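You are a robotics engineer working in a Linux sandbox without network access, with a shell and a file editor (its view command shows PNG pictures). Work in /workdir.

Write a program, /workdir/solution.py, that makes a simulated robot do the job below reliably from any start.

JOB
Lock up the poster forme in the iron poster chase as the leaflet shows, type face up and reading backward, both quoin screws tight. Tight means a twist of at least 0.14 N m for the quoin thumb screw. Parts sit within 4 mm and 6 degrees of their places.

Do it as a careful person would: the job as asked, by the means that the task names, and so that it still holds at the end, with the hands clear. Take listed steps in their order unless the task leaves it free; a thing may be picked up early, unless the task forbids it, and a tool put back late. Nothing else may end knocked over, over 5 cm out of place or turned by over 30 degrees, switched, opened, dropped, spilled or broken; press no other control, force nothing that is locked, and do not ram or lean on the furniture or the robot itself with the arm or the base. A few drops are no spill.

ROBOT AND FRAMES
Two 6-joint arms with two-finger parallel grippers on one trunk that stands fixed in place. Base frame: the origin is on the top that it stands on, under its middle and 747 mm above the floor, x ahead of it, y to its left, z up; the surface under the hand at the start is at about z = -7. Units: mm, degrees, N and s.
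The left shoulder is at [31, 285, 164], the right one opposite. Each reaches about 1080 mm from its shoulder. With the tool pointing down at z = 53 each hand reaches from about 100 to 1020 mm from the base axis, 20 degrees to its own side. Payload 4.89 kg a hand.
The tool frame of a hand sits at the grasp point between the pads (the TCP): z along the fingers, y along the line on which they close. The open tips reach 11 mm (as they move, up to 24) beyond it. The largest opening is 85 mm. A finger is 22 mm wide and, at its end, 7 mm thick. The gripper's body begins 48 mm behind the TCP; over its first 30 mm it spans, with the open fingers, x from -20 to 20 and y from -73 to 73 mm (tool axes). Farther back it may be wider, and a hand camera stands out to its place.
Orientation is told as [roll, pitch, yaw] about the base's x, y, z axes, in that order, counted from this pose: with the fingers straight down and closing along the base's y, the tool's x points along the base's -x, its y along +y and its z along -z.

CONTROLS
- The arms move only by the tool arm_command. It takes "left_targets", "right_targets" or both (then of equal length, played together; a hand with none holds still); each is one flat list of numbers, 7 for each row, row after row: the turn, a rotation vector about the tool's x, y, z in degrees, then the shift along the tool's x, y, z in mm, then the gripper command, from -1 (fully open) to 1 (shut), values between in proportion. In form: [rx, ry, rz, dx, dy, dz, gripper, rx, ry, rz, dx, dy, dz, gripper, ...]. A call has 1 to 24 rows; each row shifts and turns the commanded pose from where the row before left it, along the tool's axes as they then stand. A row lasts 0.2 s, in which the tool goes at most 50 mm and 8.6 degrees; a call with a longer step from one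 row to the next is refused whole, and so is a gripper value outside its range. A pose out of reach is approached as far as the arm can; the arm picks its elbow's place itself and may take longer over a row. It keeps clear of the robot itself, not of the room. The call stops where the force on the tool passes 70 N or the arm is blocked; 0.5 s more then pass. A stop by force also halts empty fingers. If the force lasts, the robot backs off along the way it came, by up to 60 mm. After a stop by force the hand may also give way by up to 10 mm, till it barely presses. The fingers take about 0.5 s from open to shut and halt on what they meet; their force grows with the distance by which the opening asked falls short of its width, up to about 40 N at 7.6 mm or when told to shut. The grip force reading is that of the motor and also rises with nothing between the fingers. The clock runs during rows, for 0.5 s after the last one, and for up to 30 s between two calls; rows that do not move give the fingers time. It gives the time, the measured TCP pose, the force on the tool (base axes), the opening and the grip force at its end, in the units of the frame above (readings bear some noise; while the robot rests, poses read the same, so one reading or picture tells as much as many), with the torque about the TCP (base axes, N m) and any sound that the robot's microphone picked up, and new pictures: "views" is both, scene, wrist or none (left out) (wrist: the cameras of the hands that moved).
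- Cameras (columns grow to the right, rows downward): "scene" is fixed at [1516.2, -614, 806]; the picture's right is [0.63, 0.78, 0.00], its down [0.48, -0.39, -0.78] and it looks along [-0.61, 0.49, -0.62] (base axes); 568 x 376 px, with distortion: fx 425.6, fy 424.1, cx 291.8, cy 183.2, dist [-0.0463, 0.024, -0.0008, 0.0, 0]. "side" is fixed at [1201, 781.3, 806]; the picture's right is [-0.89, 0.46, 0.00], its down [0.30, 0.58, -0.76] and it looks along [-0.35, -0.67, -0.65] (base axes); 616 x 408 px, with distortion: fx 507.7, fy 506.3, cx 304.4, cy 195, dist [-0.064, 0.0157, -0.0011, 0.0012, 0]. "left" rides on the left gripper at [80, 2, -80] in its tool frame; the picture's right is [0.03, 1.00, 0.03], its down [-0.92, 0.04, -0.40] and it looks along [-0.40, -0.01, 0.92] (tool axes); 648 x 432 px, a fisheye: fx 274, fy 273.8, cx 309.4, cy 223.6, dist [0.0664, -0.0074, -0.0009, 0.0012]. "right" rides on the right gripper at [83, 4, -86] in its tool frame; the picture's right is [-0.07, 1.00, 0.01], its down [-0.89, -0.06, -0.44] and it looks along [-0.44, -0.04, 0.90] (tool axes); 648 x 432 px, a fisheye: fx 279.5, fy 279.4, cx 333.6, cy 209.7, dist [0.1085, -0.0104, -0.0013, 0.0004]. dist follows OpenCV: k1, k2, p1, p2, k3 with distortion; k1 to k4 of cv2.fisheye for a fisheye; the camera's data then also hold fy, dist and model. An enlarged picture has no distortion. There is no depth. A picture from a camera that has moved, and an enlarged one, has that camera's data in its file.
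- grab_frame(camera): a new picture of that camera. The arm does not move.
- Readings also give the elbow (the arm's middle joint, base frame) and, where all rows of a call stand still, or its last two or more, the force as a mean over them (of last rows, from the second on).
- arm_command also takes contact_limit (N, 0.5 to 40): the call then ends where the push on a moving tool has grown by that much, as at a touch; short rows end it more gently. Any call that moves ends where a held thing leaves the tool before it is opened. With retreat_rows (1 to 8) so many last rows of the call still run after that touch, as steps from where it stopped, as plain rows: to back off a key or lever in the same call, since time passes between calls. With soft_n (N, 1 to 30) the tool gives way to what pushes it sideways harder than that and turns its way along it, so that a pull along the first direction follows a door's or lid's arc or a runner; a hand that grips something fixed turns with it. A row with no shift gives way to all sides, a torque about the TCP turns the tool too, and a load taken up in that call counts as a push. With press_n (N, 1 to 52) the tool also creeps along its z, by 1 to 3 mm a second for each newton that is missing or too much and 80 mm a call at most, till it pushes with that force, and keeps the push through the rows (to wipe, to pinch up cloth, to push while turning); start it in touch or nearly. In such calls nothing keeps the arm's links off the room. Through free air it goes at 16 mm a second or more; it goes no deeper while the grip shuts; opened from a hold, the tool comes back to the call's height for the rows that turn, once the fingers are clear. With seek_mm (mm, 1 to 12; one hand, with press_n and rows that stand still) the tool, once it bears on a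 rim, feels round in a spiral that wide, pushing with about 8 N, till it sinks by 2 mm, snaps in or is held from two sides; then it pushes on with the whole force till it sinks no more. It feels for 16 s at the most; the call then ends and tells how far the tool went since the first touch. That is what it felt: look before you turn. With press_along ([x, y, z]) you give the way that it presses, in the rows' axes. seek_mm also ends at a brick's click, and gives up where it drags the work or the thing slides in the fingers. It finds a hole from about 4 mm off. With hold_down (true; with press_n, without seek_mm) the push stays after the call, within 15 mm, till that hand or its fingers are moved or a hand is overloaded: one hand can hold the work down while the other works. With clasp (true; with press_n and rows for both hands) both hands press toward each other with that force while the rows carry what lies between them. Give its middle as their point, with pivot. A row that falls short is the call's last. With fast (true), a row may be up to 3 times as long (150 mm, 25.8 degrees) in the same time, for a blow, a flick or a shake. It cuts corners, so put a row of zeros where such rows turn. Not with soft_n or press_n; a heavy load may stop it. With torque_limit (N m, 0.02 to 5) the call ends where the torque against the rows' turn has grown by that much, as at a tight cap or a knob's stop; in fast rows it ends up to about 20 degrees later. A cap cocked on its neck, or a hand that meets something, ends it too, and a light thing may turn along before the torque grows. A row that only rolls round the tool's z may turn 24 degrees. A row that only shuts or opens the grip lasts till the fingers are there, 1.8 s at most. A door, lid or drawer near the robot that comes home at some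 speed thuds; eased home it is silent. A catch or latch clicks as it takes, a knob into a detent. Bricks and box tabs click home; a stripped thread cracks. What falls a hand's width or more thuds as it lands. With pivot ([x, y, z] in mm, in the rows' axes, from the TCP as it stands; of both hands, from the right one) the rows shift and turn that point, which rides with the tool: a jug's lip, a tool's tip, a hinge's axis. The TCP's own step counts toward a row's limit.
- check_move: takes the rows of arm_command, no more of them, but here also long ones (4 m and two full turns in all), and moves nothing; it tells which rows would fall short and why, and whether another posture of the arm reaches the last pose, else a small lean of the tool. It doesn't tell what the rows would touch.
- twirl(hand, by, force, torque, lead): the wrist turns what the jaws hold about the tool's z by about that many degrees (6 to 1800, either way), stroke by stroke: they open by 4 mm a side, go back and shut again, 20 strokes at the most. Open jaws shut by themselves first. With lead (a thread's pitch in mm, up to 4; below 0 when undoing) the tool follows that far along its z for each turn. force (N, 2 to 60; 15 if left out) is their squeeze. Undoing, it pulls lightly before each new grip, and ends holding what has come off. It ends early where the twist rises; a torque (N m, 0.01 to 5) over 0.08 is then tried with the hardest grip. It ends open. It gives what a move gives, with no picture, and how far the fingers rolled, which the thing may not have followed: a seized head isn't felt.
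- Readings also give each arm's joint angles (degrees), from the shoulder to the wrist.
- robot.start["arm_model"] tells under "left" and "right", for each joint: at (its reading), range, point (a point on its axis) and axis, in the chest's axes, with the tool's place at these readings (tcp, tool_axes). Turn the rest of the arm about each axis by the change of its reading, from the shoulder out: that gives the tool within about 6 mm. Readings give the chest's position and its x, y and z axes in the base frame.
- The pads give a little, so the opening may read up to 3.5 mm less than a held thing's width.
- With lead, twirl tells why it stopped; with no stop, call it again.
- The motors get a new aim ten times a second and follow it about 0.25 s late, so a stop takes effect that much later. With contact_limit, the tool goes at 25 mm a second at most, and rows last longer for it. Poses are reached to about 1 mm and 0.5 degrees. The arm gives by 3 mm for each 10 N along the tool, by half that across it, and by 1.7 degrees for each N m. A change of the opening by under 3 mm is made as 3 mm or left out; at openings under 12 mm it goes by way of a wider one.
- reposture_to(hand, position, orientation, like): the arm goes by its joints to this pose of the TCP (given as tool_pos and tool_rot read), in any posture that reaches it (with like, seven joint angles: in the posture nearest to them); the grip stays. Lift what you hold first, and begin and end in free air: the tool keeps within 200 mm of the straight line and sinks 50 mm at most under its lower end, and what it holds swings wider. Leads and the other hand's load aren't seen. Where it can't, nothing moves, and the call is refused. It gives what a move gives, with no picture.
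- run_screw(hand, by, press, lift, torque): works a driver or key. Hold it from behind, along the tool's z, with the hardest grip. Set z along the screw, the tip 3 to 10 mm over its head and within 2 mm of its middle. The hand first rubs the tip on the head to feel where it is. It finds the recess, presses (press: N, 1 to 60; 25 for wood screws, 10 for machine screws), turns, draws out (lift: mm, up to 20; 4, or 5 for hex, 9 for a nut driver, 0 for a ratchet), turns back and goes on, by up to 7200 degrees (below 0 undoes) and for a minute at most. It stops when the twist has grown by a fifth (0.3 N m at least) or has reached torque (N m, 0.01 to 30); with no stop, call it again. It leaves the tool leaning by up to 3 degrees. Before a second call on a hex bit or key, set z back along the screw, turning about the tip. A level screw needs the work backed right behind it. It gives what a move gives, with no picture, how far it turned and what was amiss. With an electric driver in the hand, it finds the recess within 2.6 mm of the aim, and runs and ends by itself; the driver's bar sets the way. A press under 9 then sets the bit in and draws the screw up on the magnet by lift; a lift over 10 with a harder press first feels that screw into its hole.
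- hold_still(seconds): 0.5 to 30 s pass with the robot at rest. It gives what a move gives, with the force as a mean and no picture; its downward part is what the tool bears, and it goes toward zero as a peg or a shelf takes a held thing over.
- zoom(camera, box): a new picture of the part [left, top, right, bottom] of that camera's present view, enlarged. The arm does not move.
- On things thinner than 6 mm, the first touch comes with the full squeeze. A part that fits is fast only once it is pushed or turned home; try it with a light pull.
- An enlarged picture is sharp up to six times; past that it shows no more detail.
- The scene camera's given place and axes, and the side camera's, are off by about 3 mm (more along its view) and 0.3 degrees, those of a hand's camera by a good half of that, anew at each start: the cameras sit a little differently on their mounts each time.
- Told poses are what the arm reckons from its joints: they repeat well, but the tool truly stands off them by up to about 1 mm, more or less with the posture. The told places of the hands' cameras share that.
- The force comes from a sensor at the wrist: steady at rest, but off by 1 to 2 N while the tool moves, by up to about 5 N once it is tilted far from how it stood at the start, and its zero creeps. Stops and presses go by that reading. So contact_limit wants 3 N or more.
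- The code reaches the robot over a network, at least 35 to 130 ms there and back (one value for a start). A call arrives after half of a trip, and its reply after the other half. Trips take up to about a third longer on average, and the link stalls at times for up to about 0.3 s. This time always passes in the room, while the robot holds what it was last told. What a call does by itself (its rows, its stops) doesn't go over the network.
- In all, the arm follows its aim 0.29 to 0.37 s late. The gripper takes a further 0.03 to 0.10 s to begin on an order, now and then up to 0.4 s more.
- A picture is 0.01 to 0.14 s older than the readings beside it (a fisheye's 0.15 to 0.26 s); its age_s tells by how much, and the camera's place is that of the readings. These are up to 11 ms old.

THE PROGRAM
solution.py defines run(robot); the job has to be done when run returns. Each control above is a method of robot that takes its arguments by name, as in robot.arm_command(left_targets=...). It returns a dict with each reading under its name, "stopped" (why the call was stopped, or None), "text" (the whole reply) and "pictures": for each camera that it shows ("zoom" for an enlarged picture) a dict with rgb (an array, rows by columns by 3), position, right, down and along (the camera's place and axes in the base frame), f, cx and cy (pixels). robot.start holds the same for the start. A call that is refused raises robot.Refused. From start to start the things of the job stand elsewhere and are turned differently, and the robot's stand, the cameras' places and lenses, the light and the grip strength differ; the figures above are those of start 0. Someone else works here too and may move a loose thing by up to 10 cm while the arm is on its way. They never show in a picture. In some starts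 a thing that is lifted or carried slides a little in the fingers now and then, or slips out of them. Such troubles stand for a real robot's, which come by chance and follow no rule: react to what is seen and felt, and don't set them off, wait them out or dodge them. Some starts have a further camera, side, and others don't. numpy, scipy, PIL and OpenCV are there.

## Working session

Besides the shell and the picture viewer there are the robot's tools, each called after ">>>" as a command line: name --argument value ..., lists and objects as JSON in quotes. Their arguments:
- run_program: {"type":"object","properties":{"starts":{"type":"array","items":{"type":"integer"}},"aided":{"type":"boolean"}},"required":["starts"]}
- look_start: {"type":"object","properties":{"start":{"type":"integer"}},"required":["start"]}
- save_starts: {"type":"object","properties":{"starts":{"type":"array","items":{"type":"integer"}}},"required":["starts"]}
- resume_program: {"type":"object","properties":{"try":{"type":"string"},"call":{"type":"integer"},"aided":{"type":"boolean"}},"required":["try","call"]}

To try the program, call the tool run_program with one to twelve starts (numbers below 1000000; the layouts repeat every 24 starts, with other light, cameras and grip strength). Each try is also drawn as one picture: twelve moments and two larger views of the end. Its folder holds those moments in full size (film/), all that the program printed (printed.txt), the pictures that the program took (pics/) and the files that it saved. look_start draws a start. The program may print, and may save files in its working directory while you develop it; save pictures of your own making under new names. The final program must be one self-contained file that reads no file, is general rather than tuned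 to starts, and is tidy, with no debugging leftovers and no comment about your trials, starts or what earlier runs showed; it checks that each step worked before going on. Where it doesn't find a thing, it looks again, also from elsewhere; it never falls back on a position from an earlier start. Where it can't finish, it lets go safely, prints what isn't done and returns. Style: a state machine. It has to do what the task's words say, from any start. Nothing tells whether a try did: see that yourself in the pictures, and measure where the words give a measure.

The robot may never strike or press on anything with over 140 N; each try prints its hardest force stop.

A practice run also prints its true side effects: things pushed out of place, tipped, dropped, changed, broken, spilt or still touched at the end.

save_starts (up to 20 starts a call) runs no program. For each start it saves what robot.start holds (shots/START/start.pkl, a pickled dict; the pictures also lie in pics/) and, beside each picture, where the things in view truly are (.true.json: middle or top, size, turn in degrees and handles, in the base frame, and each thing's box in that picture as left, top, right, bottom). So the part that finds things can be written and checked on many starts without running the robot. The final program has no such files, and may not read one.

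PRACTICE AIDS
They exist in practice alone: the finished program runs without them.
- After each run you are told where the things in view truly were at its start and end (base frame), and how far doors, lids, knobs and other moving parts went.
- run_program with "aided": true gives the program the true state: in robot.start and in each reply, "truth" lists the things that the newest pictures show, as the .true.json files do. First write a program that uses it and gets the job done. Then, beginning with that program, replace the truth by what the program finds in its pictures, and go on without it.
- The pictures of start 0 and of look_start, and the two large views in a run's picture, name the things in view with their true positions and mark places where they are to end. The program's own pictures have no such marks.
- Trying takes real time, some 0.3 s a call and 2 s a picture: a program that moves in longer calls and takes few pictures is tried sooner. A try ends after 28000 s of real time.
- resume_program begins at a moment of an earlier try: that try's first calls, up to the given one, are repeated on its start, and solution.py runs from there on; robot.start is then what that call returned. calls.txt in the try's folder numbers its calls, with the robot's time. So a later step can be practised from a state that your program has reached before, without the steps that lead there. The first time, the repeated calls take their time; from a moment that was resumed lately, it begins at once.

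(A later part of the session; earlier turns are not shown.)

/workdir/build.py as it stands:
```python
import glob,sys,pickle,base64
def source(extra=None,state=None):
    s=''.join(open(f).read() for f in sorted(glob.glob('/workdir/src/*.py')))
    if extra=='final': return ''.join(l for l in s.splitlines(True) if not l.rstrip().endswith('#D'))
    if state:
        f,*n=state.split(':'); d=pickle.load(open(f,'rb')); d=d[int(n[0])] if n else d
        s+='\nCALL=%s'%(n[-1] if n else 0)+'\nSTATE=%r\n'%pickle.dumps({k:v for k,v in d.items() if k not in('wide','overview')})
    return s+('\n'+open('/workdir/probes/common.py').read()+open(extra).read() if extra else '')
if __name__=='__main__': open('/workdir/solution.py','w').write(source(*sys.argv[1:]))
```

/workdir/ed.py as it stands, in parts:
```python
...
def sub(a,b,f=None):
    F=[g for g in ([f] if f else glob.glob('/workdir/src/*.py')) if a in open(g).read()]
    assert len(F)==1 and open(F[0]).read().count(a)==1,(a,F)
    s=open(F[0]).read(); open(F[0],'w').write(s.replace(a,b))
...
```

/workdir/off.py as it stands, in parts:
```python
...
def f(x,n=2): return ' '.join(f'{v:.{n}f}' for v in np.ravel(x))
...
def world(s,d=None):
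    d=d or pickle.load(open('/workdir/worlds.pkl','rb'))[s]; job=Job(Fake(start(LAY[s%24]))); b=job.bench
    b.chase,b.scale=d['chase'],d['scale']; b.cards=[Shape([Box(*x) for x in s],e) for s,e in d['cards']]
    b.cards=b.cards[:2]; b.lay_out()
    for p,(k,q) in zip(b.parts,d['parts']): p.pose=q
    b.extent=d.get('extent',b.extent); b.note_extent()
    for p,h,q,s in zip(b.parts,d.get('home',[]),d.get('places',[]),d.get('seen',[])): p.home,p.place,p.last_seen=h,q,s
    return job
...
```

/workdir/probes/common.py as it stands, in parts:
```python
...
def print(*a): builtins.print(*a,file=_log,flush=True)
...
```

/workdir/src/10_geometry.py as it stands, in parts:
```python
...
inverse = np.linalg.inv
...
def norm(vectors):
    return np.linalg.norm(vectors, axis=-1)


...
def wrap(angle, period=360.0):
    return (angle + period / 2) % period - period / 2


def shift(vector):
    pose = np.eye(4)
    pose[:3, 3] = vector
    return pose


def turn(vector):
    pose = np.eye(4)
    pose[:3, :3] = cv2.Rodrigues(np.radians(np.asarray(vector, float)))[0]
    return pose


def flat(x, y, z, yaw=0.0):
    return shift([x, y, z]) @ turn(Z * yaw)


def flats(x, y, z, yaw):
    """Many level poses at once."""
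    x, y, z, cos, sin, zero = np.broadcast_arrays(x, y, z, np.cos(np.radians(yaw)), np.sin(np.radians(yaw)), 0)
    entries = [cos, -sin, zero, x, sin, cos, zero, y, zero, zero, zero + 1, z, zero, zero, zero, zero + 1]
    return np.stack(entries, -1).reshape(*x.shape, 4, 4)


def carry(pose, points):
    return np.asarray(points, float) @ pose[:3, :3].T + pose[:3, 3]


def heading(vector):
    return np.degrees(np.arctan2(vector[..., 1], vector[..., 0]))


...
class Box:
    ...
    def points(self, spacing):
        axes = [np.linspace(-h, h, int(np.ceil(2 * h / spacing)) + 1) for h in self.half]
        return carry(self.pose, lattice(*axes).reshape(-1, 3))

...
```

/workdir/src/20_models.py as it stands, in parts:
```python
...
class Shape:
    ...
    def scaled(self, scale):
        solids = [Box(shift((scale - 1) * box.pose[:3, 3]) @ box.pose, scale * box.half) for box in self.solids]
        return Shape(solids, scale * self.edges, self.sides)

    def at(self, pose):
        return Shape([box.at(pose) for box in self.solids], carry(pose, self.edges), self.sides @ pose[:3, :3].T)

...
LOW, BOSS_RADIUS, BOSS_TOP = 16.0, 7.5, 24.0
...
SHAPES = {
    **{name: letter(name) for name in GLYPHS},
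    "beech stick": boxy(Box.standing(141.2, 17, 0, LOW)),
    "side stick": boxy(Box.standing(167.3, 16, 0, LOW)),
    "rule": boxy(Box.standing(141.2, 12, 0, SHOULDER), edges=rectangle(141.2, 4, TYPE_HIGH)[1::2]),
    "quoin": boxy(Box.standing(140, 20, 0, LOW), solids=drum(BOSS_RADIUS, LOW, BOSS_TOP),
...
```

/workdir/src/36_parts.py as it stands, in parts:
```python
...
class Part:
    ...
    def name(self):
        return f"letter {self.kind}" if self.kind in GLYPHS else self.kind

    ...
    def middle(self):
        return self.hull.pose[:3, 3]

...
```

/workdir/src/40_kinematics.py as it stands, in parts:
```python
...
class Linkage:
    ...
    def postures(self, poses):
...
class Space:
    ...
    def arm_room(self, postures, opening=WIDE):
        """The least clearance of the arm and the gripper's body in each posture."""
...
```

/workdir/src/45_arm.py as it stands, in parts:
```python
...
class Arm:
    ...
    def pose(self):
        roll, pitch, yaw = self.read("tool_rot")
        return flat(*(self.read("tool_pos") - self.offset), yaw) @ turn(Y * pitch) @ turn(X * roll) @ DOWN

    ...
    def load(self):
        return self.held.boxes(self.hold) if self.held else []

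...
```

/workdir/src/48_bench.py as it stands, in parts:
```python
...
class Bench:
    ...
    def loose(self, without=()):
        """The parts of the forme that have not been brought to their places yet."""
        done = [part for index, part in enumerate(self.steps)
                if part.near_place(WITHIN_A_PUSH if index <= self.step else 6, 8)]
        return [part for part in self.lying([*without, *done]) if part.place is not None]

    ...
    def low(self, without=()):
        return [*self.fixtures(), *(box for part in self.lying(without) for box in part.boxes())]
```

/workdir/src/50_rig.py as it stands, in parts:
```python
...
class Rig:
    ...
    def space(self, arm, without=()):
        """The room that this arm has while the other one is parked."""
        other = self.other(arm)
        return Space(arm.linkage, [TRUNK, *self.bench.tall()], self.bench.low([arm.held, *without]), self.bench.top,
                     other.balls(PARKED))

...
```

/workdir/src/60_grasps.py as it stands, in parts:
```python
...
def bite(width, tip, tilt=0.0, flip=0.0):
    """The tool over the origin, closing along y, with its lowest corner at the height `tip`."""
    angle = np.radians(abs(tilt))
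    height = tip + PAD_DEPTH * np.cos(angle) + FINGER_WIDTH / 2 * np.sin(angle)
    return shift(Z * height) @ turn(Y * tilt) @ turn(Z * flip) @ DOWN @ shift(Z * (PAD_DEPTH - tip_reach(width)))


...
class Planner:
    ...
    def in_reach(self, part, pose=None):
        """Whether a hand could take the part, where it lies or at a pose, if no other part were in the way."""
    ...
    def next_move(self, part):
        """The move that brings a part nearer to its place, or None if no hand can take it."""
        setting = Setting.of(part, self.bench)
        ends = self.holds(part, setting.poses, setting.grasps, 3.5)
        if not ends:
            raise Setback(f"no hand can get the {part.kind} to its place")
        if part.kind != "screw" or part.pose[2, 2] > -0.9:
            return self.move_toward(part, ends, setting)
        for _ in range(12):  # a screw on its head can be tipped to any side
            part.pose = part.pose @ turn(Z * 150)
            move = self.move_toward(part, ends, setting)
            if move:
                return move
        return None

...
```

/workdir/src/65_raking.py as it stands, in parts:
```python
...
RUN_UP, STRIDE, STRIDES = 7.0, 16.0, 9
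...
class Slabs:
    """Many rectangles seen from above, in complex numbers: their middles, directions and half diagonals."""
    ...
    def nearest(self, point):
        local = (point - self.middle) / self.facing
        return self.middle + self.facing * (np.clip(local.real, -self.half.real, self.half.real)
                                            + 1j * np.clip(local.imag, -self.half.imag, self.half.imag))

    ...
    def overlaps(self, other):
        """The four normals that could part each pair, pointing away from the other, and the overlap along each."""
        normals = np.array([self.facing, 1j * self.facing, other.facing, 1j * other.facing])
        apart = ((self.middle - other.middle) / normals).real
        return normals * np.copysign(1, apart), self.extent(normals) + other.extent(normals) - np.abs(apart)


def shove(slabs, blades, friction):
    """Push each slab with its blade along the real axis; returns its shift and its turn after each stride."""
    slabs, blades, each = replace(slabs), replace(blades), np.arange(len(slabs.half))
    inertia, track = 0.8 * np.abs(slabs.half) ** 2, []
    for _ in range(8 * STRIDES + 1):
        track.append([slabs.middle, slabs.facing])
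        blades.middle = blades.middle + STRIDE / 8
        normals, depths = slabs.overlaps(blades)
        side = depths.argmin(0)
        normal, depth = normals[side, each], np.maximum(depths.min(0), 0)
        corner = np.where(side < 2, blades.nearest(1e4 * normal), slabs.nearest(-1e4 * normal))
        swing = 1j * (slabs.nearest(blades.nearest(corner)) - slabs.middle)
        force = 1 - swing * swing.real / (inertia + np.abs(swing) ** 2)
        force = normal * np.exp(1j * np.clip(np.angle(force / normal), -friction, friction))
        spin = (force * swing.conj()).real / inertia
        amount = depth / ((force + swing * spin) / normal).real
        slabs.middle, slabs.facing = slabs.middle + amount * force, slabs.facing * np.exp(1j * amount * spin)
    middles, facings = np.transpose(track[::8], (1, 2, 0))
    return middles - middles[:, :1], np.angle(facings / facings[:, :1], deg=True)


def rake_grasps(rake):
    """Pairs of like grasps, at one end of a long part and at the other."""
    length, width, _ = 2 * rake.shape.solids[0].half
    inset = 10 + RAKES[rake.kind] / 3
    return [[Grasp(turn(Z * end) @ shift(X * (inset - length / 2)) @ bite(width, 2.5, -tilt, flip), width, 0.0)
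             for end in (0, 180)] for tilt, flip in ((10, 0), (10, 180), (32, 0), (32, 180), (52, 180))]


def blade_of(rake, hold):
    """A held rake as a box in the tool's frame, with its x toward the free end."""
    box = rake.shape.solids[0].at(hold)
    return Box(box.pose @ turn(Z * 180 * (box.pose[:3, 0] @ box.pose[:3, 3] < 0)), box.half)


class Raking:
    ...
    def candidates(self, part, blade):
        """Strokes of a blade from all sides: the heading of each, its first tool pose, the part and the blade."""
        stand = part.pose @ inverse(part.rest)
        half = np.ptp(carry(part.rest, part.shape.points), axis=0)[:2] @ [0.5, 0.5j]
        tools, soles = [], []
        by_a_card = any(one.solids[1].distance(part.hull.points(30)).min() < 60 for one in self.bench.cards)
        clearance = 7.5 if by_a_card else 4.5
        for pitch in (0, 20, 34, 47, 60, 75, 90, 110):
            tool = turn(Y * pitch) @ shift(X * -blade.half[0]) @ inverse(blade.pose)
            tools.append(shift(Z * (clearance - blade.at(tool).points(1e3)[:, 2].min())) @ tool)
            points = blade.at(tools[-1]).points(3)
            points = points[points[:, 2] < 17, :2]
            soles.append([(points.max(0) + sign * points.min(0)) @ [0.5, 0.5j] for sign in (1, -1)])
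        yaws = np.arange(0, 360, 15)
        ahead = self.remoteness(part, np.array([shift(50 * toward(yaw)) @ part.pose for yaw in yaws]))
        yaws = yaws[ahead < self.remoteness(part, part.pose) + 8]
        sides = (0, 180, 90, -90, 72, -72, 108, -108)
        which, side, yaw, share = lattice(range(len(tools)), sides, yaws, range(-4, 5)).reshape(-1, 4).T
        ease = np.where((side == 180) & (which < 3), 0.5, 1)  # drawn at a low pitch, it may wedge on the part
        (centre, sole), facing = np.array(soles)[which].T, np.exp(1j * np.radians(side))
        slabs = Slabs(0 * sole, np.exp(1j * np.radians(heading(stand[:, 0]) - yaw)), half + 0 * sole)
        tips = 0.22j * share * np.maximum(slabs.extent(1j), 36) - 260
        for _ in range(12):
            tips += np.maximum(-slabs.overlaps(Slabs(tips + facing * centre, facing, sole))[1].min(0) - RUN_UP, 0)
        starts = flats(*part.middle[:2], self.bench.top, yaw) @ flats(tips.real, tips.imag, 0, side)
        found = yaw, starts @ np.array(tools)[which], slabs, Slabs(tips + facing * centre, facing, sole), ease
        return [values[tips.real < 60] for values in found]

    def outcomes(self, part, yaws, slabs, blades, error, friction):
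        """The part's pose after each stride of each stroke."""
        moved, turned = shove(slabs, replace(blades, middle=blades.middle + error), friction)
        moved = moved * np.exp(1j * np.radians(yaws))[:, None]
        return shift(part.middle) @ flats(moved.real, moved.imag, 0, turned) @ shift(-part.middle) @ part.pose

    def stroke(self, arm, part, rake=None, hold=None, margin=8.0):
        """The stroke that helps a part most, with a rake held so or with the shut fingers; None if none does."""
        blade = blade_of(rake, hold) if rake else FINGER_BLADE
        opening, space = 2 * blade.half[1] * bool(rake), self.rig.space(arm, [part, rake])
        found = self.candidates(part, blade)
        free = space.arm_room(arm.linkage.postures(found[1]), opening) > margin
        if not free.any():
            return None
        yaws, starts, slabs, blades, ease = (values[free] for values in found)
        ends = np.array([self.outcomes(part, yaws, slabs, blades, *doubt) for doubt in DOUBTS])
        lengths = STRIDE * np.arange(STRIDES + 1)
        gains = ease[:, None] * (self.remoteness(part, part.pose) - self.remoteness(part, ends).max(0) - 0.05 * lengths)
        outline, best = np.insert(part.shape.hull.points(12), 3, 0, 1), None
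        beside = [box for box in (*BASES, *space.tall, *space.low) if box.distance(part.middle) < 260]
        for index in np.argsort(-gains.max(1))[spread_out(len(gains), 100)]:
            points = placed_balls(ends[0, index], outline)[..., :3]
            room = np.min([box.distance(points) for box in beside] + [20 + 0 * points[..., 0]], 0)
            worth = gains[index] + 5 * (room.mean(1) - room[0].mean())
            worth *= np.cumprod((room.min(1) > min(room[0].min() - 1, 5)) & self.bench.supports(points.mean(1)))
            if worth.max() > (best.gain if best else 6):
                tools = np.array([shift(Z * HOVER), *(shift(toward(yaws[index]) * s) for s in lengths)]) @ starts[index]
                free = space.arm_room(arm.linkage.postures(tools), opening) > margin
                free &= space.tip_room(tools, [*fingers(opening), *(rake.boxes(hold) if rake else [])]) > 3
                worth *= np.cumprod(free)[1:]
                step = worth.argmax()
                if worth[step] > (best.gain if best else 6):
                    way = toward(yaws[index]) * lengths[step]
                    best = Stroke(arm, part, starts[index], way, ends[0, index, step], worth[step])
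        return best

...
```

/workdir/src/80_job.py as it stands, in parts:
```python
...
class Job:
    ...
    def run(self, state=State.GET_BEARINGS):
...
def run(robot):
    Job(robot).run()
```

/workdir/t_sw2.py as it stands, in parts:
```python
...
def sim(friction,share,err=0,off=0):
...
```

```bash
cd /workdir && export OMP_NUM_THREADS=1 OPENBLAS_NUM_THREADS=1 && cat > t_draw.py <<'E'
from off import *
def draw(job,part):
    box=part.shape.solids[0].at(part.pose); P=Box(box.pose,np.maximum(box.half-[7,7,0],0.01)).points(6); P=P[P[:,2]>P[:,2].max()-1]
    best=[]
    for arm in job.rig.arms:
        sp=job.rig.space(arm,[part]); az=heading(part.middle-arm.linkage.shoulder); R=[]
        for tilt in range(0,91,10):
            for flip in (0,90,180,270):
                for d in (-15,0,15):
                    T=flats(*P.T,az+d)@bite(0,0,-tilt,flip)
                    R.append((sp.arm_room(arm.linkage.postures(T),0).max(),tilt,flip))
        best.append(max(R))
    return best
for a in sys.argv[1:]:
    run,*n=a.split(':'); s=int(run.split('start')[1]); S=pickle.load(open(f'runs/{run}/S.pkl','rb'))
    d=S[int(n[0])] if n else next((S[n] for n in sorted(S) if sum(q is not None for _,q in S[n]['parts'])>16),None)
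    if not d: continue
    job=world(s,d)
    for p in job.bench.loose():
        if not job.planner.in_reach(p): print(a,s%24,p.kind,f(p.middle,0),[f(b,0) for b in draw(job,p)],flush=True)
E
python t_draw.py 029_start127 035_start175 036_start199 041_start223 041_start223:551 041_start223:579 $(cd runs; ls -d 041_* 036_*); cat src/40_kinematics.py | sed -n 1,205p
```

```text
029_start127 7 quoin 1053 -29 3 ['-21 40 270', '-33 70 270']
035_start175 7 quoin 1052 -30 4 ['-20 40 270', '-33 60 90']
036_start199 7 quoin 1052 -31 3 ['-20 40 270', '-33 70 270']
041_start223 7 quoin 1052 -31 3 ['-20 40 270', '-33 50 90']
041_start223:551 7 quoin 1063 -65 3 ['-21 40 270', '-33 70 90']
041_start223:579 7 quoin 1115 -188 3 ['-35 40 0', '-1000 90 270']
036_start193 1 quoin 988 -83 5 ['7 40 270', '-29 30 270']
036_start194 2 quoin 991 -43 2 ['18 40 180', '-33 50 270']
036_start199 7 quoin 1052 -31 3 ['-20 40 270', '-33 70 270']
036_start200 8 T 1022 -397 5 ['4 30 90', '-1000 90 270']
036_start200 8 N 952 10 5 ['-15 30 270', '-28 20 270']
036_start200 8 S 1010 -180 5 ['-1 30 90', '-1000 90 270']
036_start200 8 side stick 686 191 1 ['-27 70 90', '-24 60 90']
036_start200 8 quoin 986 188 5 ['-36 60 90', '5 10 270']
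036_start203 11 I 1073 -326 2 ['-33 40 270', '-1000 90 270']
036_start203 11 L 984 -196 2 ['24 30 270', '-1000 90 270']
036_start203 11 beech stick 956 57 -2 ['4 30 270', '-12 10 270']
036_start204 12 T 952 108 5 ['-29 40 270', '-3 10 270']
036_start204 12 rule 951 12 5 ['-0 40 180', '-4 10 270']
036_start204 12 E 1045 -247 5 ['-6 40 270', '-1000 90 270']
036_start204 12 quoin 970 270 5 ['-37 60 270', '3 10 270']
036_start205 13 E 973 -67 8 ['3 30 180', '-33 60 90']
036_start205 13 side stick 1028 103 4 ['-1000 90 270', '-29 20 270']
036_start206 14 E 1004 -201 7 ['16 40 270', '-1000 90 270']
036_start206 14 S 955 -59 7 ['17 30 270', '-33 60 90']
036_start206 14 beech stick 942 43 3 ['-19 40 270', '-7 10 270']
036_start206 14 quoin 983 163 7 ['-36 40 270', '-1 10 270']
036_start208 16 I 1025 -259 9 ['28 40 0', '-1000 90 270']
036_start209 17 beech stick 1022 1 -1 ['-2 40 90', '-21 70 90']
036_start209 17 side stick 649 133 -1 ['-24 0 270', '-23 0 270']
036_start212 20 R 1032 -124 10 ['-12 40 0', '-1000 90 270']
036_start212 20 rule 960 137 10 ['-36 40 90', '6 10 0']
036_start212 20 A 995 -47 10 ['2 40 270', '-33 60 270']
036_start212 20 beech stick 1015 272 7 ['-1000 90 270', '-3 10 270']
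036_start213 21 I 999 -101 6 ['-19 30 180', '-34 50 90']
036_start213 21 P 1072 -88 6 ['-35 40 270', '-1000 90 270']
036_start213 21 S 950 -32 6 ['-6 30 270', '-33 60 180']
036_start213 21 beech stick 974 78 3 ['-35 30 180', '-20 20 270']
041_start216 0 beech stick 680 167 2 ['-25 70 270', '-24 60 0']
041_start216 0 I 1070 -279 5 ['-34 40 180', '-1000 90 270']
041_start216 0 R 1035 -87 5 ['-35 30 270', '-34 50 0']
041_start216 0 P 977 9 5 ['-34 30 90', '-29 30 270']
041_start217 1 quoin 990 -84 5 ['6 40 0', '-30 30 90']
041_start218 2 quoin 990 -43 3 ['19 40 270', '-33 50 90']
041_start219 3 quoin 1041 -39 10 ['-32 50 270', '-33 70 270']
041_start220 4 L 1055 -252 2 ['-26 40 270', '-1000 90 270']
041_start220 4 quoin 959 154 3 ['-36 50 0', '9 0 270']
041_start221 5 E 977 10 10 ['-7 40 270', '-22 30 270']
041_start221 5 A 1053 -65 10 ['-35 40 90', '-34 60 270']
041_start221 5 side stick 694 284 6 ['-16 0 270', '-15 0 270']
041_start222 6 R 974 12 1 ['-17 40 270', '-33 60 0']
041_start222 6 rule 950 136 1 ['-13 40 0', '2 10 270']
041_start222 6 side stick 668 279 -3 ['-17 70 270', '-25 40 270']
041_start222 6 quoin 996 323 1 ['-1000 90 270', '6 10 270']
041_start223 7 quoin 1052 -31 3 ['-20 40 270', '-33 50 90']
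041_start224 8 T 1020 -399 4 ['5 30 270', '-1000 90 270']
041_start224 8 N 953 9 4 ['-14 30 270', '-29 20 270']
041_start224 8 S 1010 -182 4 ['-1 30 0', '-1000 90 270']
041_start224 8 side stick 686 191 0 ['-28 70 90', '-24 60 0']
041_start224 8 quoin 987 186 4 ['-36 60 180', '4 10 270']
041_start224 8 quoin 967 322 4 ['-1000 90 270', '23 50 180']
041_start226 10 rule 988 15 9 ['25 40 180', '-33 30 270']
041_start227 11 I 1074 -327 2 ['-34 40 270', '-1000 90 270']
041_start227 11 L 984 -198 2 ['23 30 90', '-1000 90 270']
041_start227 11 beech stick 957 55 -1 ['3 30 90', '-13 10 180']
# ----------------------------------------------------------------------------
# The arms' geometry. A posture is [swing of the arm, reach of its wrist,
# height of the TCP, outward tilt, sideways lean and roll of the tool].
# ----------------------------------------------------------------------------
DOWN = turn(Y * 180)
WIDE = 85.2
FINGER_WIDTH, FINGER_THICKNESS, TIP_THICKNESS, TIP_LENGTH = 22.0, 12.5, 7.0, 4.5
UPPER_ARM, FOREARM, WRIST_ASIDE, WRIST_AHEAD, TOOL_LENGTH = 425.0, 392.0, 134.0, 100.0, 242.0
OVERSHOOT = 1.5  # near full stretch, so much more reach lowers the elbow a good deal
FOREARM_RADII = [41] * 19 + [57, 57, 57, 52, 46]
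LIMITS = np.array([[-80, 60, -30, -50, -55, -170], [80, 815, 650, 70, 55, 170]])
EFFORT = np.array([12.0, 1.0, 1.0, 5.0, 5.0, 2.0])
PARKED = np.array([-2.0, 250.0, 420.0, 0.0, 0.0, 0.0])
TRUNK = Box.standing(130, 130, 0, 700)
BASES = [Box.standing(200, 200, -15, 100).at(shift([60, y, 0])) for y in (-420, 420)]


def tip_reach(opening):
    """How far the finger tips stand beyond the TCP."""
    return 57.15 * np.sqrt(1 - (opening / 114.3 - 0.1028) ** 2) - 32.85


def fingers(opening):
    """The ends of both fingers as boxes in the tool's frame."""
    tip, x = tip_reach(opening), FINGER_WIDTH / 2
    return [Box.between([-x, side * opening / 2, tip - top], [x, side * (opening / 2 + thickness), tip - bottom])
            for side in (-1, 1)
            for thickness, bottom, top in ((TIP_THICKNESS, 0, TIP_LENGTH), (FINGER_THICKNESS, TIP_LENGTH, 38))]


def hand_balls(opening):
    """The gripper above its fingers, with its camera, as rows of centre and radius in the tool's frame."""
    knuckle = opening / 2 + 18
    return np.array([[0, -knuckle, -38, 20], [0, knuckle, -38, 20], [0, -52, -66, 23], [0, 52, -66, 23],
                     [0, 0, -88, 42], [0, 0, -125, 45], [0, 0, -165, 45], [0, 0, -205, 42],
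                     [84, 2, -100, 30], [50, 0, -125, 25], [-48, 0, -85, 28]], float)


def awkwardness(postures):
    """A far roll counts a little; an outward swing counts more, for it turns the shoulder toward other work."""
    return np.abs(postures[:, 5]) / 30 + 2 * np.maximum(-6 - postures[:, 0], 0)


def gaps(balls, others):
    """For each set of balls, its least distance from the other balls."""
    apart = cdist(balls[..., :3].reshape(-1, 3), others[:, :3]) - others[:, 3]
    return (apart.min(1).reshape(balls.shape[:2]) - balls[..., 3]).min(1)


class Linkage:
    """Relates the postures of one arm, its tool's poses and the room that it takes up."""

    def __init__(self, side):
        self.inward = np.array([1, -side, 1])
        self.shoulder = np.array([60.0, 420.0 * side, 164.0])

    def axes(self, swing):
        cos, sin = np.cos(swing)[:, None], np.sin(swing)[:, None]
        return (cos * X + sin * Y) * self.inward, (cos * Y - sin * X) * self.inward

    def postures(self, poses):
        poses = np.reshape(poses, (-1, 4, 4))
        tool_x, tool_z = poses[:, :3, 0], poses[:, :3, 2]
        wrist = poses[:, :3, 3] - TOOL_LENGTH * tool_z - self.shoulder
        swing = np.radians(heading(wrist * self.inward)) - np.arcsin(np.minimum(WRIST_ASIDE / norm(wrist[:, :2]), 1))
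        out, aside = self.axes(swing)
        tilt = np.arctan2((tool_z * out).sum(1), -tool_z[:, 2])
        lean = np.arcsin(np.clip((tool_z * aside).sum(1), -1, 1))
        back = -np.cos(tilt)[:, None] * out - np.sin(tilt)[:, None] * Z
        roll = np.arctan2((np.cross(tool_z, back) * tool_x).sum(1), (back * tool_x).sum(1))
        reach = (wrist * out).sum(1) - WRIST_AHEAD * np.cos(tilt)
        return np.column_stack([np.degrees(swing), reach, poses[:, 2, 3], *np.degrees([tilt, lean, roll])])

    def joints(self, postures):
        """The tool's poses, and for each the first wrist joint and the arm's two level axes."""
        postures = np.reshape(postures, (-1, 6))
        out, aside = self.axes(np.radians(postures[:, 0]))
        tilt, lean, roll = np.radians(postures[:, 3:]).T[..., None]
        ahead = np.cos(tilt) * out + np.sin(tilt) * Z
        tool_z = np.cos(lean) * (np.sin(tilt) * out - np.cos(tilt) * Z) + np.sin(lean) * aside
        tool_x = -np.cos(roll) * ahead - np.sin(roll) * np.cross(tool_z, ahead)
        onward = WRIST_ASIDE * aside + WRIST_AHEAD * ahead + TOOL_LENGTH * tool_z
        wrist = self.shoulder + postures[:, 1:2] * out
        wrist[:, 2] = postures[:, 2] - onward[:, 2]
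        poses = np.tile(np.eye(4), (len(postures), 1, 1))
        poses[:, :3] = np.stack([tool_x, np.cross(tool_z, tool_x), tool_z, wrist + onward], -1)
        return poses, wrist, out, aside

    def poses(self, postures):
        return self.joints(postures)[0]

    def allows(self, postures):
        span = norm(self.joints(postures)[1] - self.shoulder)
        return ((postures > LIMITS[0]) & (postures < LIMITS[1])).all(1) & (span > 150) & (span < 811)

    def body(self, postures):
        """For each posture, the balls that fill the arm's upper and its lower half."""
        poses, wrist, out, aside = self.joints(postures)
        span = norm(wrist - self.shoulder) + OVERSHOOT
        rise = np.arcsin((wrist[:, 2] - self.shoulder[2]) / span)
        rise += np.arccos(np.clip((span ** 2 + UPPER_ARM ** 2 - FOREARM ** 2) / (2 * span * UPPER_ARM), -1, 1))
        elbow = self.shoulder + UPPER_ARM * (np.cos(rise)[:, None] * out + np.sin(rise)[:, None] * Z)
        shoulder = np.broadcast_to(self.shoulder, wrist.shape)

        def rod(start, end, radius, count):
            return np.insert(np.linspace(start, end, count, axis=1), 3, radius, -1)

        upper = [rod(shoulder - 120 * Z, shoulder, 65, 3), rod(shoulder + 70 * aside, shoulder + 155 * aside, 60, 3),
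                 rod(shoulder + 138 * aside, elbow + 138 * aside, 54, 12),
                 rod(elbow + 25 * aside, elbow + 147 * aside, 56, 6)]
        second, third = wrist + WRIST_ASIDE * aside, poses[:, :3, 3] - TOOL_LENGTH * poses[:, :3, 2]
        lower = [rod(elbow + 7 * aside, wrist + 7 * aside, FOREARM_RADII, 24), rod(wrist - 20 * aside, second, 43, 6),
                 rod(1.3 * second - 0.3 * third, third, [47, 45, 45, 45, 45], 5)]
        return np.hstack(upper), np.hstack(lower)


def placed_balls(poses, balls):
    centres = balls[:, :3] @ poses[:, :3, :3].transpose(0, 2, 1) + poses[:, None, :3, 3]
    return np.dstack([centres, np.broadcast_to(balls[:, 3], centres.shape[:2])])


@dataclass
class Space:
    """What one arm has to keep clear of: tall boxes, low boxes, the bench's top and the other arm."""
    linkage: Linkage
    tall: list
    low: list
    floor: float
    other: np.ndarray

    def arm_room(self, postures, opening=WIDE):
        """The least clearance of the arm and the gripper's body in each posture."""
        postures = np.reshape(postures, (-1, 6))
        possible, room = self.linkage.allows(postures), np.full(len(postures), -1e3)
        if possible.any():
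            upper, lower = self.linkage.body(postures[possible])
            hand = placed_balls(self.linkage.poses(postures[possible]), hand_balls(opening))
            whole = np.hstack([upper[:, 8:], lower, hand])
            own = norm(hand[:, :, None, :3] - upper[:, None, :16, :3]) - hand[:, :, None, 3] - upper[:, None, :16, 3]
            rooms = [own.min((1, 2)) - 8, gaps(whole[:, ::2], self.other) - 30,
                     (hand[..., 2] - hand[..., 3]).min(1) - self.floor]
            rooms += [(box.distance(whole[..., :3]) - whole[..., 3]).min(1) for box in self.tall]
            rooms += [(box.distance(hand[..., :3]) - hand[..., 3]).min(1) + 4 for box in self.low]
            room[possible] = np.min(rooms, 0)
        return room

    def tip_room(self, poses, boxes, spacing=11):
        """The least clearance, in each pose of the tool, of boxes that ride with it."""
        poses = np.reshape(poses, (-1, 4, 4))
        local = np.vstack([box.points(spacing) for box in boxes])
        points = placed_balls(poses, np.insert(local, 3, 0, 1))[..., :3]
        room = np.minimum(points[..., 2].min(1) - self.floor, 30)
        for box in (*self.tall, *self.low):
            near = box.distance(poses[:, :3, 3]) < norm(local).max() + 30
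            if near.any():
                room[near] = np.minimum(room[near], box.distance(points[near]).min(1))
        return room

    def own_room(self, postures, boxes):
        """The least clearance, in each posture, of boxes that ride with the tool from the arm's upper half."""
        balls = np.insert(np.vstack([box.points(25) for box in boxes]), 3, 0, 1)
        points, upper = placed_balls(self.linkage.poses(postures), balls), self.linkage.body(postures)[0]
        return (norm(points[:, :, None, :3] - upper[:, None, :12, :3]) - upper[:, None, :12, 3]).min((1, 2)) - 10

    def route(self, start, goal, opening, load, effort):
        """Postures that lead from one posture to another with room to spare, or None."""
        def room(postures):
            tips = self.tip_room(self.linkage.poses(postures), [*fingers(opening), *load])
            own = self.own_room(postures, load or fingers(opening)[::2])
            return np.column_stack([self.arm_room(postures, opening), tips, own])

        def leg(one, other):
            return np.linspace(one, other, int(norm((other - one) * EFFORT) / 12) + 2)

        wanted = np.minimum(room(np.array([start, goal])).min(0) - 1.5 * effort, np.array([18, 10, 20]) / effort ** 0.5)
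        stops = [start, goal]
        for end, roll, (pull, lift) in itertools.product(
                (start, goal), (start[5], goal[5]), ((0, 0), (6, 25), (30, 70), (-70, 40), (90, 180), (190, 330))):
            stops.append([*(end[:5] + [0, -pull, lift, 0, 0]), roll])
        chance = np.random.default_rng()
        for spread in np.linspace(0.2, 1.5, 30 * effort):
            stop = start + chance.random() * (goal - start) + spread * chance.normal(size=6) * [12, 110, 0, 6, 0, 30]
            stops.append(stop + [0, 0, spread * 250 * chance.random(), 0, 0, 0])
        for end, spread in itertools.product((start, goal), np.linspace(20, 130, 70 * (effort - 1))):
            stops.append(end + spread * (chance.normal(size=6) / EFFORT + [0, 0, 0.7, 0, 0, 0]))
        stops = np.array(stops)
        stops = stops[(room(stops) >= wanted).all(1)]
        costs, checked = (cdist(stops * EFFORT, stops * EFFORT) + 40) ** effort, set()
        for _ in range(300 * effort):
            before = dijkstra(costs, indices=0, return_predecessors=True)[1]
            if before[1] < 0:
                break
            chain = [(before[1], 1)]
            while chain[0][0]:
                chain.insert(0, (before[chain[0][0]], chain[0][0]))
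            for one, other in chain:
                if (one, other) not in checked and (room(leg(stops[one], stops[other])) < wanted).any():
                    costs[one, other] = costs[other, one] = np.inf
                    break
                checked.add((one, other))
            else:
                return np.vstack([leg(stops[one], stops[other]) for one, other in chain])
        return None
```

```bash
cd /workdir && export OMP_NUM_THREADS=1 OPENBLAS_NUM_THREADS=1 && grep -n "BOSS_TOP\b.*=\|^LOW\|LOW,.*=" src/20_models.py | head; cat > t_sw4.py <<'E'
from t_sw2 import *
m,t=sim(.14,.8); e=np.abs(m-A[6]); G={}
for i,o in enumerate(O):
    if o['rake']=='None': continue
    B=blade_of(Part(o['rake'],SHAPES[o['rake']].scaled(o['scale'])),o['hold']).at(o['start']); p=np.degrees(np.arcsin(-B.pose[2,0]))
    p=min((0,20,34,47,60,75,90),key=lambda x:abs(x-p)); s=min((0,72,90,108,180),key=lambda x:abs(x-abs(np.angle(A[3][i],deg=True))))
    G.setdefault((p,s),[]).append(f"{o['kind'][:2] if len(o['kind'])>1 else ''}{e[i]:.0f}")
for k in sorted(G): print(k,*G[k])
E
python t_sw4.py; for r in 029_start127 036_start199 035_start175; do echo $r; grep "swept\|found" runs/$r/log.txt; done
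```

```text
74:LOW, BOSS_RADIUS, BOSS_TOP = 16.0, 7.5, 24.0
(0, 72) qu6
(0, 90) 3 2 4 1 si7 qu1 qu2 si3
(0, 108) qu1
(20, 0) be46 sc9
(20, 72) 4 qu7 qu5 5 1 qu1 1 ru18 qu3 1 si11 si12 qu5 qu2 qu6 qu7 qu5 sc21 be6 3 qu4 2 ru12 be1 qu6 8 si1 qu1 4 7
(20, 90) ru3 qu1 be2 be13 be23 5 0 qu7 7 1 qu5 10 sc9 0 2 3 ru8 be2 2 si3 si1 be2 be12 1 1 2 5 4 qu1 1 qu10
(20, 108) ru5 ru5 66 qu29 qu62 qu10 qu2 ru1 qu5 qu5 4 be2 73 2 5 4 82 ru3 qu94 qu49
(20, 180) qu27 qu23 18 9 9 be15 56 18
(34, 72) ru7 qu1 8 3 qu4 4 2 1 si6
(34, 90) be4 sc15 2 qu1 2 be6 84 9 12
(34, 108) 1 1 13 23 ru14 ru26 15 2 7 14
(34, 180) 7
(47, 0) si5
(47, 90) be37 41 1 be25 be0 sc14
(47, 108) 6 si3
(47, 180) 25 si10
(60, 108) qu6
(75, 0) qu4 3 be6 2 2 32 32 1 9 15 2
(75, 72) qu5 sc5 sc4 qu5
(75, 90) 1 qu16 si2 sc11 be2
(75, 108) 1
(90, 0) qu6 0 5 1 2 6 0 qu22 113 8 1 6 1 qu8 qu1 3 be1
(90, 72) si27 21 qu1 4 qu1 be2 5 ru8 qu1 2
(90, 90) 1 be0 7
(90, 108) 5 4 be4 13 6
029_start127
  swept quoin left side stick 15 48 err -0.7 -1.2 -1.4 to 1057 -58 30
  found 1063 -58 -8 -152 1.00
  swept quoin right side stick 49 144 err 0.0 0.5 0.4 to 1065 -188 -161
  found 1102 -165 -8 -141 1.00
  swept quoin right side stick 16 80 err 0.8 -0.5 -1.3 to 1040 -129 -139
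  found 1057 -119 -8 33 1.00
  swept quoin right side stick 31 144 err -0.3 1.3 0.5 to 1048 -209 -48
  found 1071 -234 -8 177 1.00
  swept quoin right side stick 53 144 err -0.1 0.6 -1.0 to 1008 -330 118
  found 1028 -344 -8 -34 1.00
  found 794 -11 3 -6 1.00
036_start199
  swept quoin right side stick 47 144 err -0.5 0.6 1.0 to 1078 -155 21
  found 1061 -225 -9 28 1.00
  swept quoin right side stick 8 144 err -1.1 -0.9 -1.3 to 1094 -266 -180
  found 1097 -267 -9 0 1.00
  swept quoin right side stick 22 144 err -0.9 -0.0 -1.8 to 1065 -391 -14
  found 1065 -392 -9 -15 1.00
035_start175
  found 785 141 -8 98 1.00
  swept quoin right side stick 70 144 err -0.4 1.0 -0.4 to 1053 -162 -163
  found 1085 -148 -8 -152 1.00
  swept quoin right side stick 30 144 err 0.7 -0.7 -0.4 to 1084 -276 180
  found 1125 -254 -8 -138 1.00
```

```bash
cd /workdir && export OMP_NUM_THREADS=1 OPENBLAS_NUM_THREADS=1 && cat > t_sw5.py <<'E'
from off import *
O=[o for o in pickle.load(open('sweeps.pkl','rb')) if abs(o['p0'][2]@o['end'][2]-o['p0'][2,3]*o['end'][2,3])>.95 and norm(o['way'])>10 and o['kind']=='quoin' and o['rake']!='None']
def setup(o):
    part=Part(o['kind'],SHAPES[o['kind']].scaled(o['scale']),o['p0']); stand=part.pose@inverse(part.rest)
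    half=np.ptp(carry(part.rest,part.shape.points),axis=0)[:2]@[.5,.5j]
    blade=blade_of(Part(o['rake'],SHAPES[o['rake']].scaled(o['scale'])),o['hold'])
    B=blade.at(o['start']); yaw=heading(o['way']); F=inverse(flat(*part.middle[:2],o['top'],yaw)); B=B.at(F)
    side=heading(np.cross(B.pose[:3,1],Z)); Q=carry(turn(Z*-side),B.points(2)); r=[]; fc=np.exp(1j*np.radians(side))
    for z in (17,25):
        P=Q[Q[:,2]<z,:2]
        if not len(P): return None
        c,h=[(P.max(0)+s*P.min(0))@[.5,.5j] for s in (1,-1)]; r+=[fc*c,h]
    e=Part(o['kind'],part.shape,o['end']); m=carry(F,e.middle)[:2]@[1,1j]; t=wrap(heading((e.pose@inverse(e.rest))[:,0])-heading(stand[:,0]),180)
    return np.exp(1j*np.radians(heading(stand[:,0])-yaw)),half,fc,*r,norm(o['way']),m,t
R=[(o,setup(o)) for o in O]; O=[o for o,r in R if r]; A=np.array([r for o,r in R if r]).T
def sim(friction,boss,err=0):
    slabs,blades,shanks=Slabs(0*A[0],A[0].copy(),A[1]),Slabs(A[3]+err,A[2],A[4]),Slabs(A[5]+err,A[2],A[6]); each=np.arange(len(O)); inertia=np.abs(slabs.half)**2*.8
    for _ in range(100):
        blades.middle=blades.middle+A[7].real/100; shanks.middle=shanks.middle+A[7].real/100
        normals,depths=slabs.overlaps(blades); side=depths.argmin(0)
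        normal,depth=normals[side,each],np.maximum(depths.min(0),0)
        corner=np.where(side<2,blades.nearest(1e4*normal),slabs.nearest(-1e4*normal))
        swing=1j*(slabs.nearest(blades.nearest(corner))-slabs.middle)
        force=1-swing*swing.real/(inertia+np.abs(swing)**2)
        force=normal*np.exp(1j*np.clip(np.angle(force/normal),-friction,friction))
        spin=(force*swing.conj()).real/inertia
        amount=depth/((force+swing*spin)/normal).real
        slabs.middle,slabs.facing=slabs.middle+amount*force,slabs.facing*np.exp(1j*amount*spin)
        gap=slabs.middle-shanks.nearest(slabs.middle); a=np.angle(gap)
        slabs.middle=slabs.middle+np.maximum(boss-np.abs(gap),0)*np.exp(1j*(a-np.clip(a,-friction,friction)))
    return slabs.middle,np.angle(slabs.facing/A[0],deg=True)
a,b=sim(.14,0),sim(.14,7.5)
for i,o in enumerate(O):
    if abs(a[0][i]-b[0][i])>1 or abs(a[0][i]-A[8][i])>12: print(o['run'],o['n'],'face',f(np.angle(A[0][i],deg=True),0),'blade',f(np.angle(A[2][i],deg=True),0),np.round(A[4][i]),np.round([A[8][i],a[0][i],b[0][i]]),f([A[9][i].real,a[1][i],b[1][i]],0))
E
python t_sw5.py; sed -n 1,60p probes/common.py
```

```text
025_start6 262 face 76 blade 179 (18+8j) [ 7.-1.j 34.-5.j 33.-5.j] -2 -4 -5
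025_start6 276 face 91 blade -180 (19+8j) [19.-2.j 42.-1.j 42.-2.j] -4 -5 -5
026_start78 280 face 168 blade 108 (16+8j) [33. -5.j 54.+15.j 54.+15.j] -5 -27 -27
026_start78 295 face 177 blade 107 (19+8j) [13.+2.j 75.+2.j 75.+2.j] 1 1 1
034_start158 487 face -114 blade 90 (9+8j) [119.-30.j 105.-37.j 105.-37.j] -7 -17 -17
035_start171 461 face 50 blade -0 (8+8j) [69.-45.j 90.-38.j 90.-38.j] -19 8 8
041_start223 234 face -77 blade 109 (19+8j) [ 36.+2.j 130.-2.j 133.+7.j] -20 -24 -13
041_start223 551 face -98 blade 108 (19+8j) [132.+17.j 108.-25.j 138. +7.j] 2 -34 -5
import pickle,time
def pack(v): return dict(picture={**v.picture,'rgb':cv2.imencode('.png',v.picture['rgb'])[1]},tool=v.tool,pose=v.pose,screens=[(b.pose,b.half) for b in v.screens])
def f(x,n=1): return ' '.join(f'{v:.{n}f}' for v in np.ravel(x))
def snapshot(job):
    b=job.bench
    return dict(chase=b.chase,scale=b.scale,cards=[([(x.pose,x.half) for x in c.solids],c.edges) for c in b.cards],parts=[(p.kind,p.pose) for p in b.parts],arms=[(a.correction,a.offset) for a in job.rig.arms],home=[p.home for p in b.parts],extent=b.extent,places=[p.place for p in b.parts],seen=[p.last_seen for p in b.parts])
def restore(job,d):
    b=job.bench; b.chase,b.scale=d['chase'],d['scale']; b.cards=[Shape([Box(*x) for x in s],e) for s,e in d['cards']]
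    b.cards=b.cards[:2]; b.lay_out()
    for p,(k,q) in zip(b.parts,d['parts']): p.pose=q
    b.extent=d.get('extent',b.extent); b.note_extent()
    for p,h,q,s in zip(b.parts,d.get('home',[]),d.get('places',[]),d.get('seen',[])): p.home,p.place,p.last_seen=h,q,s
    for a,(c,o) in zip(job.rig.arms,d['arms']): a.correction,a.offset=c,o
import builtins,traceback
_log=open('log.txt','w') if __name__!='solution' else None
def print(*a): builtins.print(*a,file=_log,flush=True)
say=builtins.print
def run(robot):
    try: main(robot)
    except Exception as e:
        print(traceback.format_exc()); say('EXC',repr(e)[:150])
if 'STATE' in globals():
    _init=Job.__init__
    def _resumed(self,robot):
        pics={}
        for c in ('scene','left','right'): pics.update(robot.grab_frame(camera=c)['pictures'])
        robot.start={**robot.hold_still(seconds=0.5),'pictures':pics}; _init(self,robot); _n[0]=CALL+4
    Job.__init__=_resumed
_S={}; _n=[0]
def note(job,state):
    if job.bench.parts: _S[_n[0]]=snapshot(job); pickle.dump(_S,open('S.pkl','wb'))
    if state.name not in('CHOOSE','DELIVER','FETCH'): print(f'[{_n[0]}]',state.name,job.part and job.part.kind,'t',job.rig.arms[0].readings['t'])
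_call=Arm.call
def _counted(self,control,**a):
    _n[0]+=1; r=_call(self,control,**a)
    x=' '.join(l for l in r['text'].split('\n') if not l.startswith(('left_','right_','chest','t:','left j','right j','hardest','stops so')))
    if 'leant' in x or r['stopped'] and 'contact' not in r['stopped'] and 'as was asked' not in r['stopped']: print('  !!',_n[0],x[:200])
    if control not in('zoom','grab_frame'): builtins.print(_n[0],self.name,control,f(self.pose[:3,3]),'P',f(self.posture,0),'F',f(self.force),'o',self.opening,x,file=_log2,flush=True)
    return r
_log2=open('calls2.txt','w') if _log else None
def dump(tag,view,part,*rest):
    with open('dump.pkl','ab') as o: pickle.dump((tag,_n[0],{**pack(view),'picture':{**view.picture,'rgb':cv2.imencode('.jpg',view.picture['rgb'],[1,97,cv2.IMWRITE_JPEG_SAMPLING_FACTOR,cv2.IMWRITE_JPEG_SAMPLING_FACTOR_444])[1]}},part.kind,*rest),o)
Arm.call=_counted
```

```bash
cd /workdir && export OMP_NUM_THREADS=1 OPENBLAS_NUM_THREADS=1 && cat ed.py && cp -r src /tmp/src_041 && cat > e.py <<'E'
from ed import *
sub('''def shove(slabs, blades, friction):
    """Push each slab with its blade along the real axis; returns its shift and its turn after each stride."""
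''','''def shove(slabs, boss, blades, friction):
    """Push each slab with its blade along the real axis; returns its shift and its turn after each stride.

    Each blade is a pair: what is low enough to meet the slab, and what meets a boss of that radius on its middle.
    """
''')
sub('''        normals, depths = slabs.overlaps(blades)
        side = depths.argmin(0)
        normal, depth = normals[side, each], np.maximum(depths.min(0), 0)
        corner = np.where(side < 2, blades.nearest(1e4 * normal), slabs.nearest(-1e4 * normal))
        swing = 1j * (slabs.nearest(blades.nearest(corner)) - slabs.middle)
''','''        soles, gap = blades[:, 0], slabs.middle - blades[:, 1].nearest(slabs.middle)
        way = np.angle(gap) - np.clip(np.angle(gap), -friction, friction)
        slabs.middle = slabs.middle + np.maximum(boss - np.abs(gap), 0) * np.exp(1j * way)
        normals, depths = slabs.overlaps(soles)
        side = depths.argmin(0)
        normal, depth = normals[side, each], np.maximum(depths.min(0), 0)
        corner = np.where(side < 2, soles.nearest(1e4 * normal), slabs.nearest(-1e4 * normal))
        swing = 1j * (slabs.nearest(soles.nearest(corner)) - slabs.middle)
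''')
sub('''            points = points[points[:, 2] < 17, :2]
            soles.append([(points.max(0) + sign * points.min(0)) @ [0.5, 0.5j] for sign in (1, -1)])
''','''            lows = [points[points[:, 2] < height + 1, :2] for height in (LOW, BOSS_TOP)]
            soles.append([[(low.max(0) + sign * low.min(0)) @ [0.5, 0.5j] for low in lows] for sign in (1, -1)])
''')
sub('''        ease = np.where((side == 180) & (which < 3), 0.5, 1)  # drawn at a low pitch, it may wedge on the part
        (centre, sole), facing = np.array(soles)[which].T, np.exp(1j * np.radians(side))
        slabs = Slabs(0 * sole, np.exp(1j * np.radians(heading(stand[:, 0]) - yaw)), half + 0 * sole)
''','''        ease = np.where((abs(side) > 90) & (which < 3), 0.5, 1)  # drawn at a low pitch, it may wedge on the part
        (centre, sole), facing = np.array(soles)[which].swapaxes(0, 1), np.exp(1j * np.radians([side, side]).T)
        slabs = Slabs(0j * yaw, np.exp(1j * np.radians(heading(stand[:, 0]) - yaw)), half + 0 * yaw)
''')
sub('''        for _ in range(12):
            tips += np.maximum(-slabs.overlaps(Slabs(tips + facing * centre, facing, sole))[1].min(0) - RUN_UP, 0)
''','''        blades = Slabs(tips[:, None] + facing * centre, facing, sole)
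        for _ in range(12):
            tips += np.maximum(-slabs.overlaps(blades[:, 0])[1].min(0) - RUN_UP, 0)
            blades.middle = tips[:, None] + facing * centre
''')
sub("slabs, Slabs(tips + facing * centre, facing, sole), ease","slabs, blades, ease")
sub('''        moved, turned = shove(slabs, replace(''','''        boss = BOSS_RADIUS * (part.kind == "quoin")
        moved, turned = shove(slabs, boss, replace(''')
E
python e.py && cat > t_l7.py <<'E'
from off import *
from multiprocessing import Pool
def one(a):
    a,seed=a; run,*n=a.split(':'); s=int(run.split('start')[1]); S=pickle.load(open(f'runs/{run}/S.pkl','rb')); rng=np.random.default_rng(seed)
    d=S[int(n[0])] if n else next((S[n] for n in sorted(S) if sum(q is not None for _,q in S[n]['parts'])>16),None)
    job=world(s,d); b=job.bench; R=job.raking; p=next(p for p in b.loose() if p.kind=='quoin' and not job.planner.in_reach(p)); rake=next(p for p in b.parts if p.kind=='side stick'); out=[]
    if seed: c=p.middle; p.pose=flat(*(c[:2]+4*rng.normal(size=2)),0,4*rng.normal())@shift(-c*[1,1,0])@p.pose
    for _ in range(10):
        if job.planner.in_reach(p): out.append('OK'); break
        for m in (8,3):
            K=[(R.stroke(arm,p,rake,inverse(g[0].pose),m),i) for arm in job.rig.arms for i,g in enumerate(rake_grasps(rake))]; K=[k for k in K if k[0] and (k[0].gain>14 or m==3)]
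            if K: break
        if not K: out.append('DEAD'); break
        k,i=max(K,key=lambda k:k[0].gain); B=blade_of(rake,inverse(rake_grasps(rake)[i][0].pose)).at(k.start); p.pose=k.end; c=p.middle
        out.append(f'{k.arm.name[0]}{i} p{np.degrees(np.arcsin(-B.pose[2,0])):.0f} s{wrap(heading(np.cross(B.pose[:3,1],Z)*np.sign(B.pose[2,2]))-heading(k.way),360):.0f} y{heading(k.way):.0f} g{k.gain:.0f} >({f([*c[:2],wrap(heading(k.end[:,0]),180)],0)})')
        z=(2+.05*norm(k.way))*bool(seed); p.pose=flat(*(c[:2]+z*rng.normal(size=2)),0,z*rng.normal())@shift(-c*[1,1,0])@k.end
    print(a,seed,' | '.join(out),flush=True)
with Pool(2) as P: P.map(one,[(a,k) for a in sys.argv[2:] for k in range(int(sys.argv[1]))],1)
E
time python t_l7.py 4 035_start175 041_start223 041_start223:551 041_start219
```

```text
import glob
def sub(a,b,f=None):
    F=[g for g in ([f] if f else glob.glob('/workdir/src/*.py')) if a in open(g).read()]
    assert len(F)==1 and open(F[0]).read().count(a)==1,(a,F)
    s=open(F[0]).read(); open(F[0],'w').write(s.replace(a,b))
def cut(a,z,b):
    F=[g for g in glob.glob('/workdir/src/*.py') if a in open(g).read()]
    assert len(F)==1 and open(F[0]).read().count(a)==1,(a,F)
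    s=open(F[0]).read(); i=s.index(a); j=s.index(z,i+1) if z else len(s); open(F[0],'w').write(s[:i]+b+s[j:])
035_start175 1 r2 p20 s90 y-75 g32 >(1090 -123 32) | r2 p0 s90 y-75 g12 >(1104 -200 15) | r2 p0 s90 y-90 g13 >(1102 -306 -0) | r4 p20 s-90 y120 g19 >(1048 -199 30) | OK
035_start175 0 r2 p20 s90 y-75 g35 >(1086 -128 29) | r2 p0 s90 y-75 g10 >(1106 -202 15) | r2 p0 s90 y-90 g12 >(1106 -299 -0) | r4 p20 s90 y-105 g13 >(1077 -408 -15) | OK
035_start175 2 r2 p20 s90 y-75 g38 >(1088 -147 26) | r4 p70 s90 y-75 g12 >(1093 -244 -7) | r4 p20 s90 y-105 g30 >(1063 -332 -15) | OK
035_start175 3 r2 p0 s90 y-75 g37 >(1083 -122 15) | r4 p70 s108 y-90 g17 >(1089 -194 18) | r4 p70 s108 y-90 g21 >(1067 -311 -30) | r4 p20 s-180 y-165 g35 >(1019 -330 -33) | OK
041_start223 0 r2 p20 s90 y-75 g31 >(1086 -129 29) | r4 p20 s72 y-75 g7 >(1099 -186 2) | r4 p70 s108 y-90 g16 >(1097 -305 -12) | r4 p70 s108 y-105 g20 >(1059 -434 -28) | OK
041_start223 1 r2 p20 s90 y-75 g28 >(1090 -123 32) | r2 p0 s90 y-75 g7 >(1100 -185 16) | r2 p0 s90 y-90 g10 >(1098 -307 -0) | r4 p20 s-90 y120 g26 >(1044 -200 30) | OK
041_start223 2 r2 p20 s90 y-75 g35 >(1083 -133 25) | r4 p70 s90 y-75 g13 >(1087 -218 -5) | r4 p20 s90 y-105 g35 >(1054 -321 -15) | OK
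041_start223 3 r2 p0 s90 y-75 g34 >(1083 -123 15) | r4 p70 s108 y-90 g19 >(1082 -214 8) | r4 p70 s108 y-105 g36 >(1033 -330 -37) | r4 p20 s-72 y105 g43 >(1005 -243 5) | OK
041_start223:551 0 r4 p20 s90 y-90 g45 >(1062 -136 0) | r4 p20 s90 y-105 g62 >(1029 -263 -15) | OK
041_start223:551 1 r4 p20 s90 y-90 g45 >(1064 -132 -0) | r4 p20 s90 y-105 g65 >(1024 -254 -15) | OK
041_start223:551 2 r4 p70 s108 y-90 g47 >(1075 -183 18) | r4 p20 s180 y165 g18 >(980 -148 28) | OK
041_start223:551 3 r4 p20 s72 y-75 g33 >(1087 -189 -3) | r4 p20 s90 y-105 g45 >(1046 -321 -15) | OK
041_start219 1 l2 p20 s90 y-105 g98 >(1020 -169 -86) | r3 p90 s-90 y-75 g45 >(1025 -263 89) | r3 p90 s0 y180 g43 >(960 -273 -47) | OK
041_start219 0 l4 p34 s72 y-105 g97 >(1021 -172 -85) | r4 p90 s-108 y-75 g35 >(1025 -300 77) | r4 p70 s-180 y-165 g18 >(994 -304 -79) | DEAD
041_start219 3 l4 p34 s72 y-105 g94 >(1030 -182 -84) | r3 p90 s-90 y-75 g24 >(1031 -285 78) | OK
041_start219 2 l4 p34 s72 y-105 g97 >(1021 -174 -86) | r2 p90 s-180 y-135 g60 >(963 -201 -29) | OK
real	0m40.190s
user	1m17.905s
sys	0m0.479s
```

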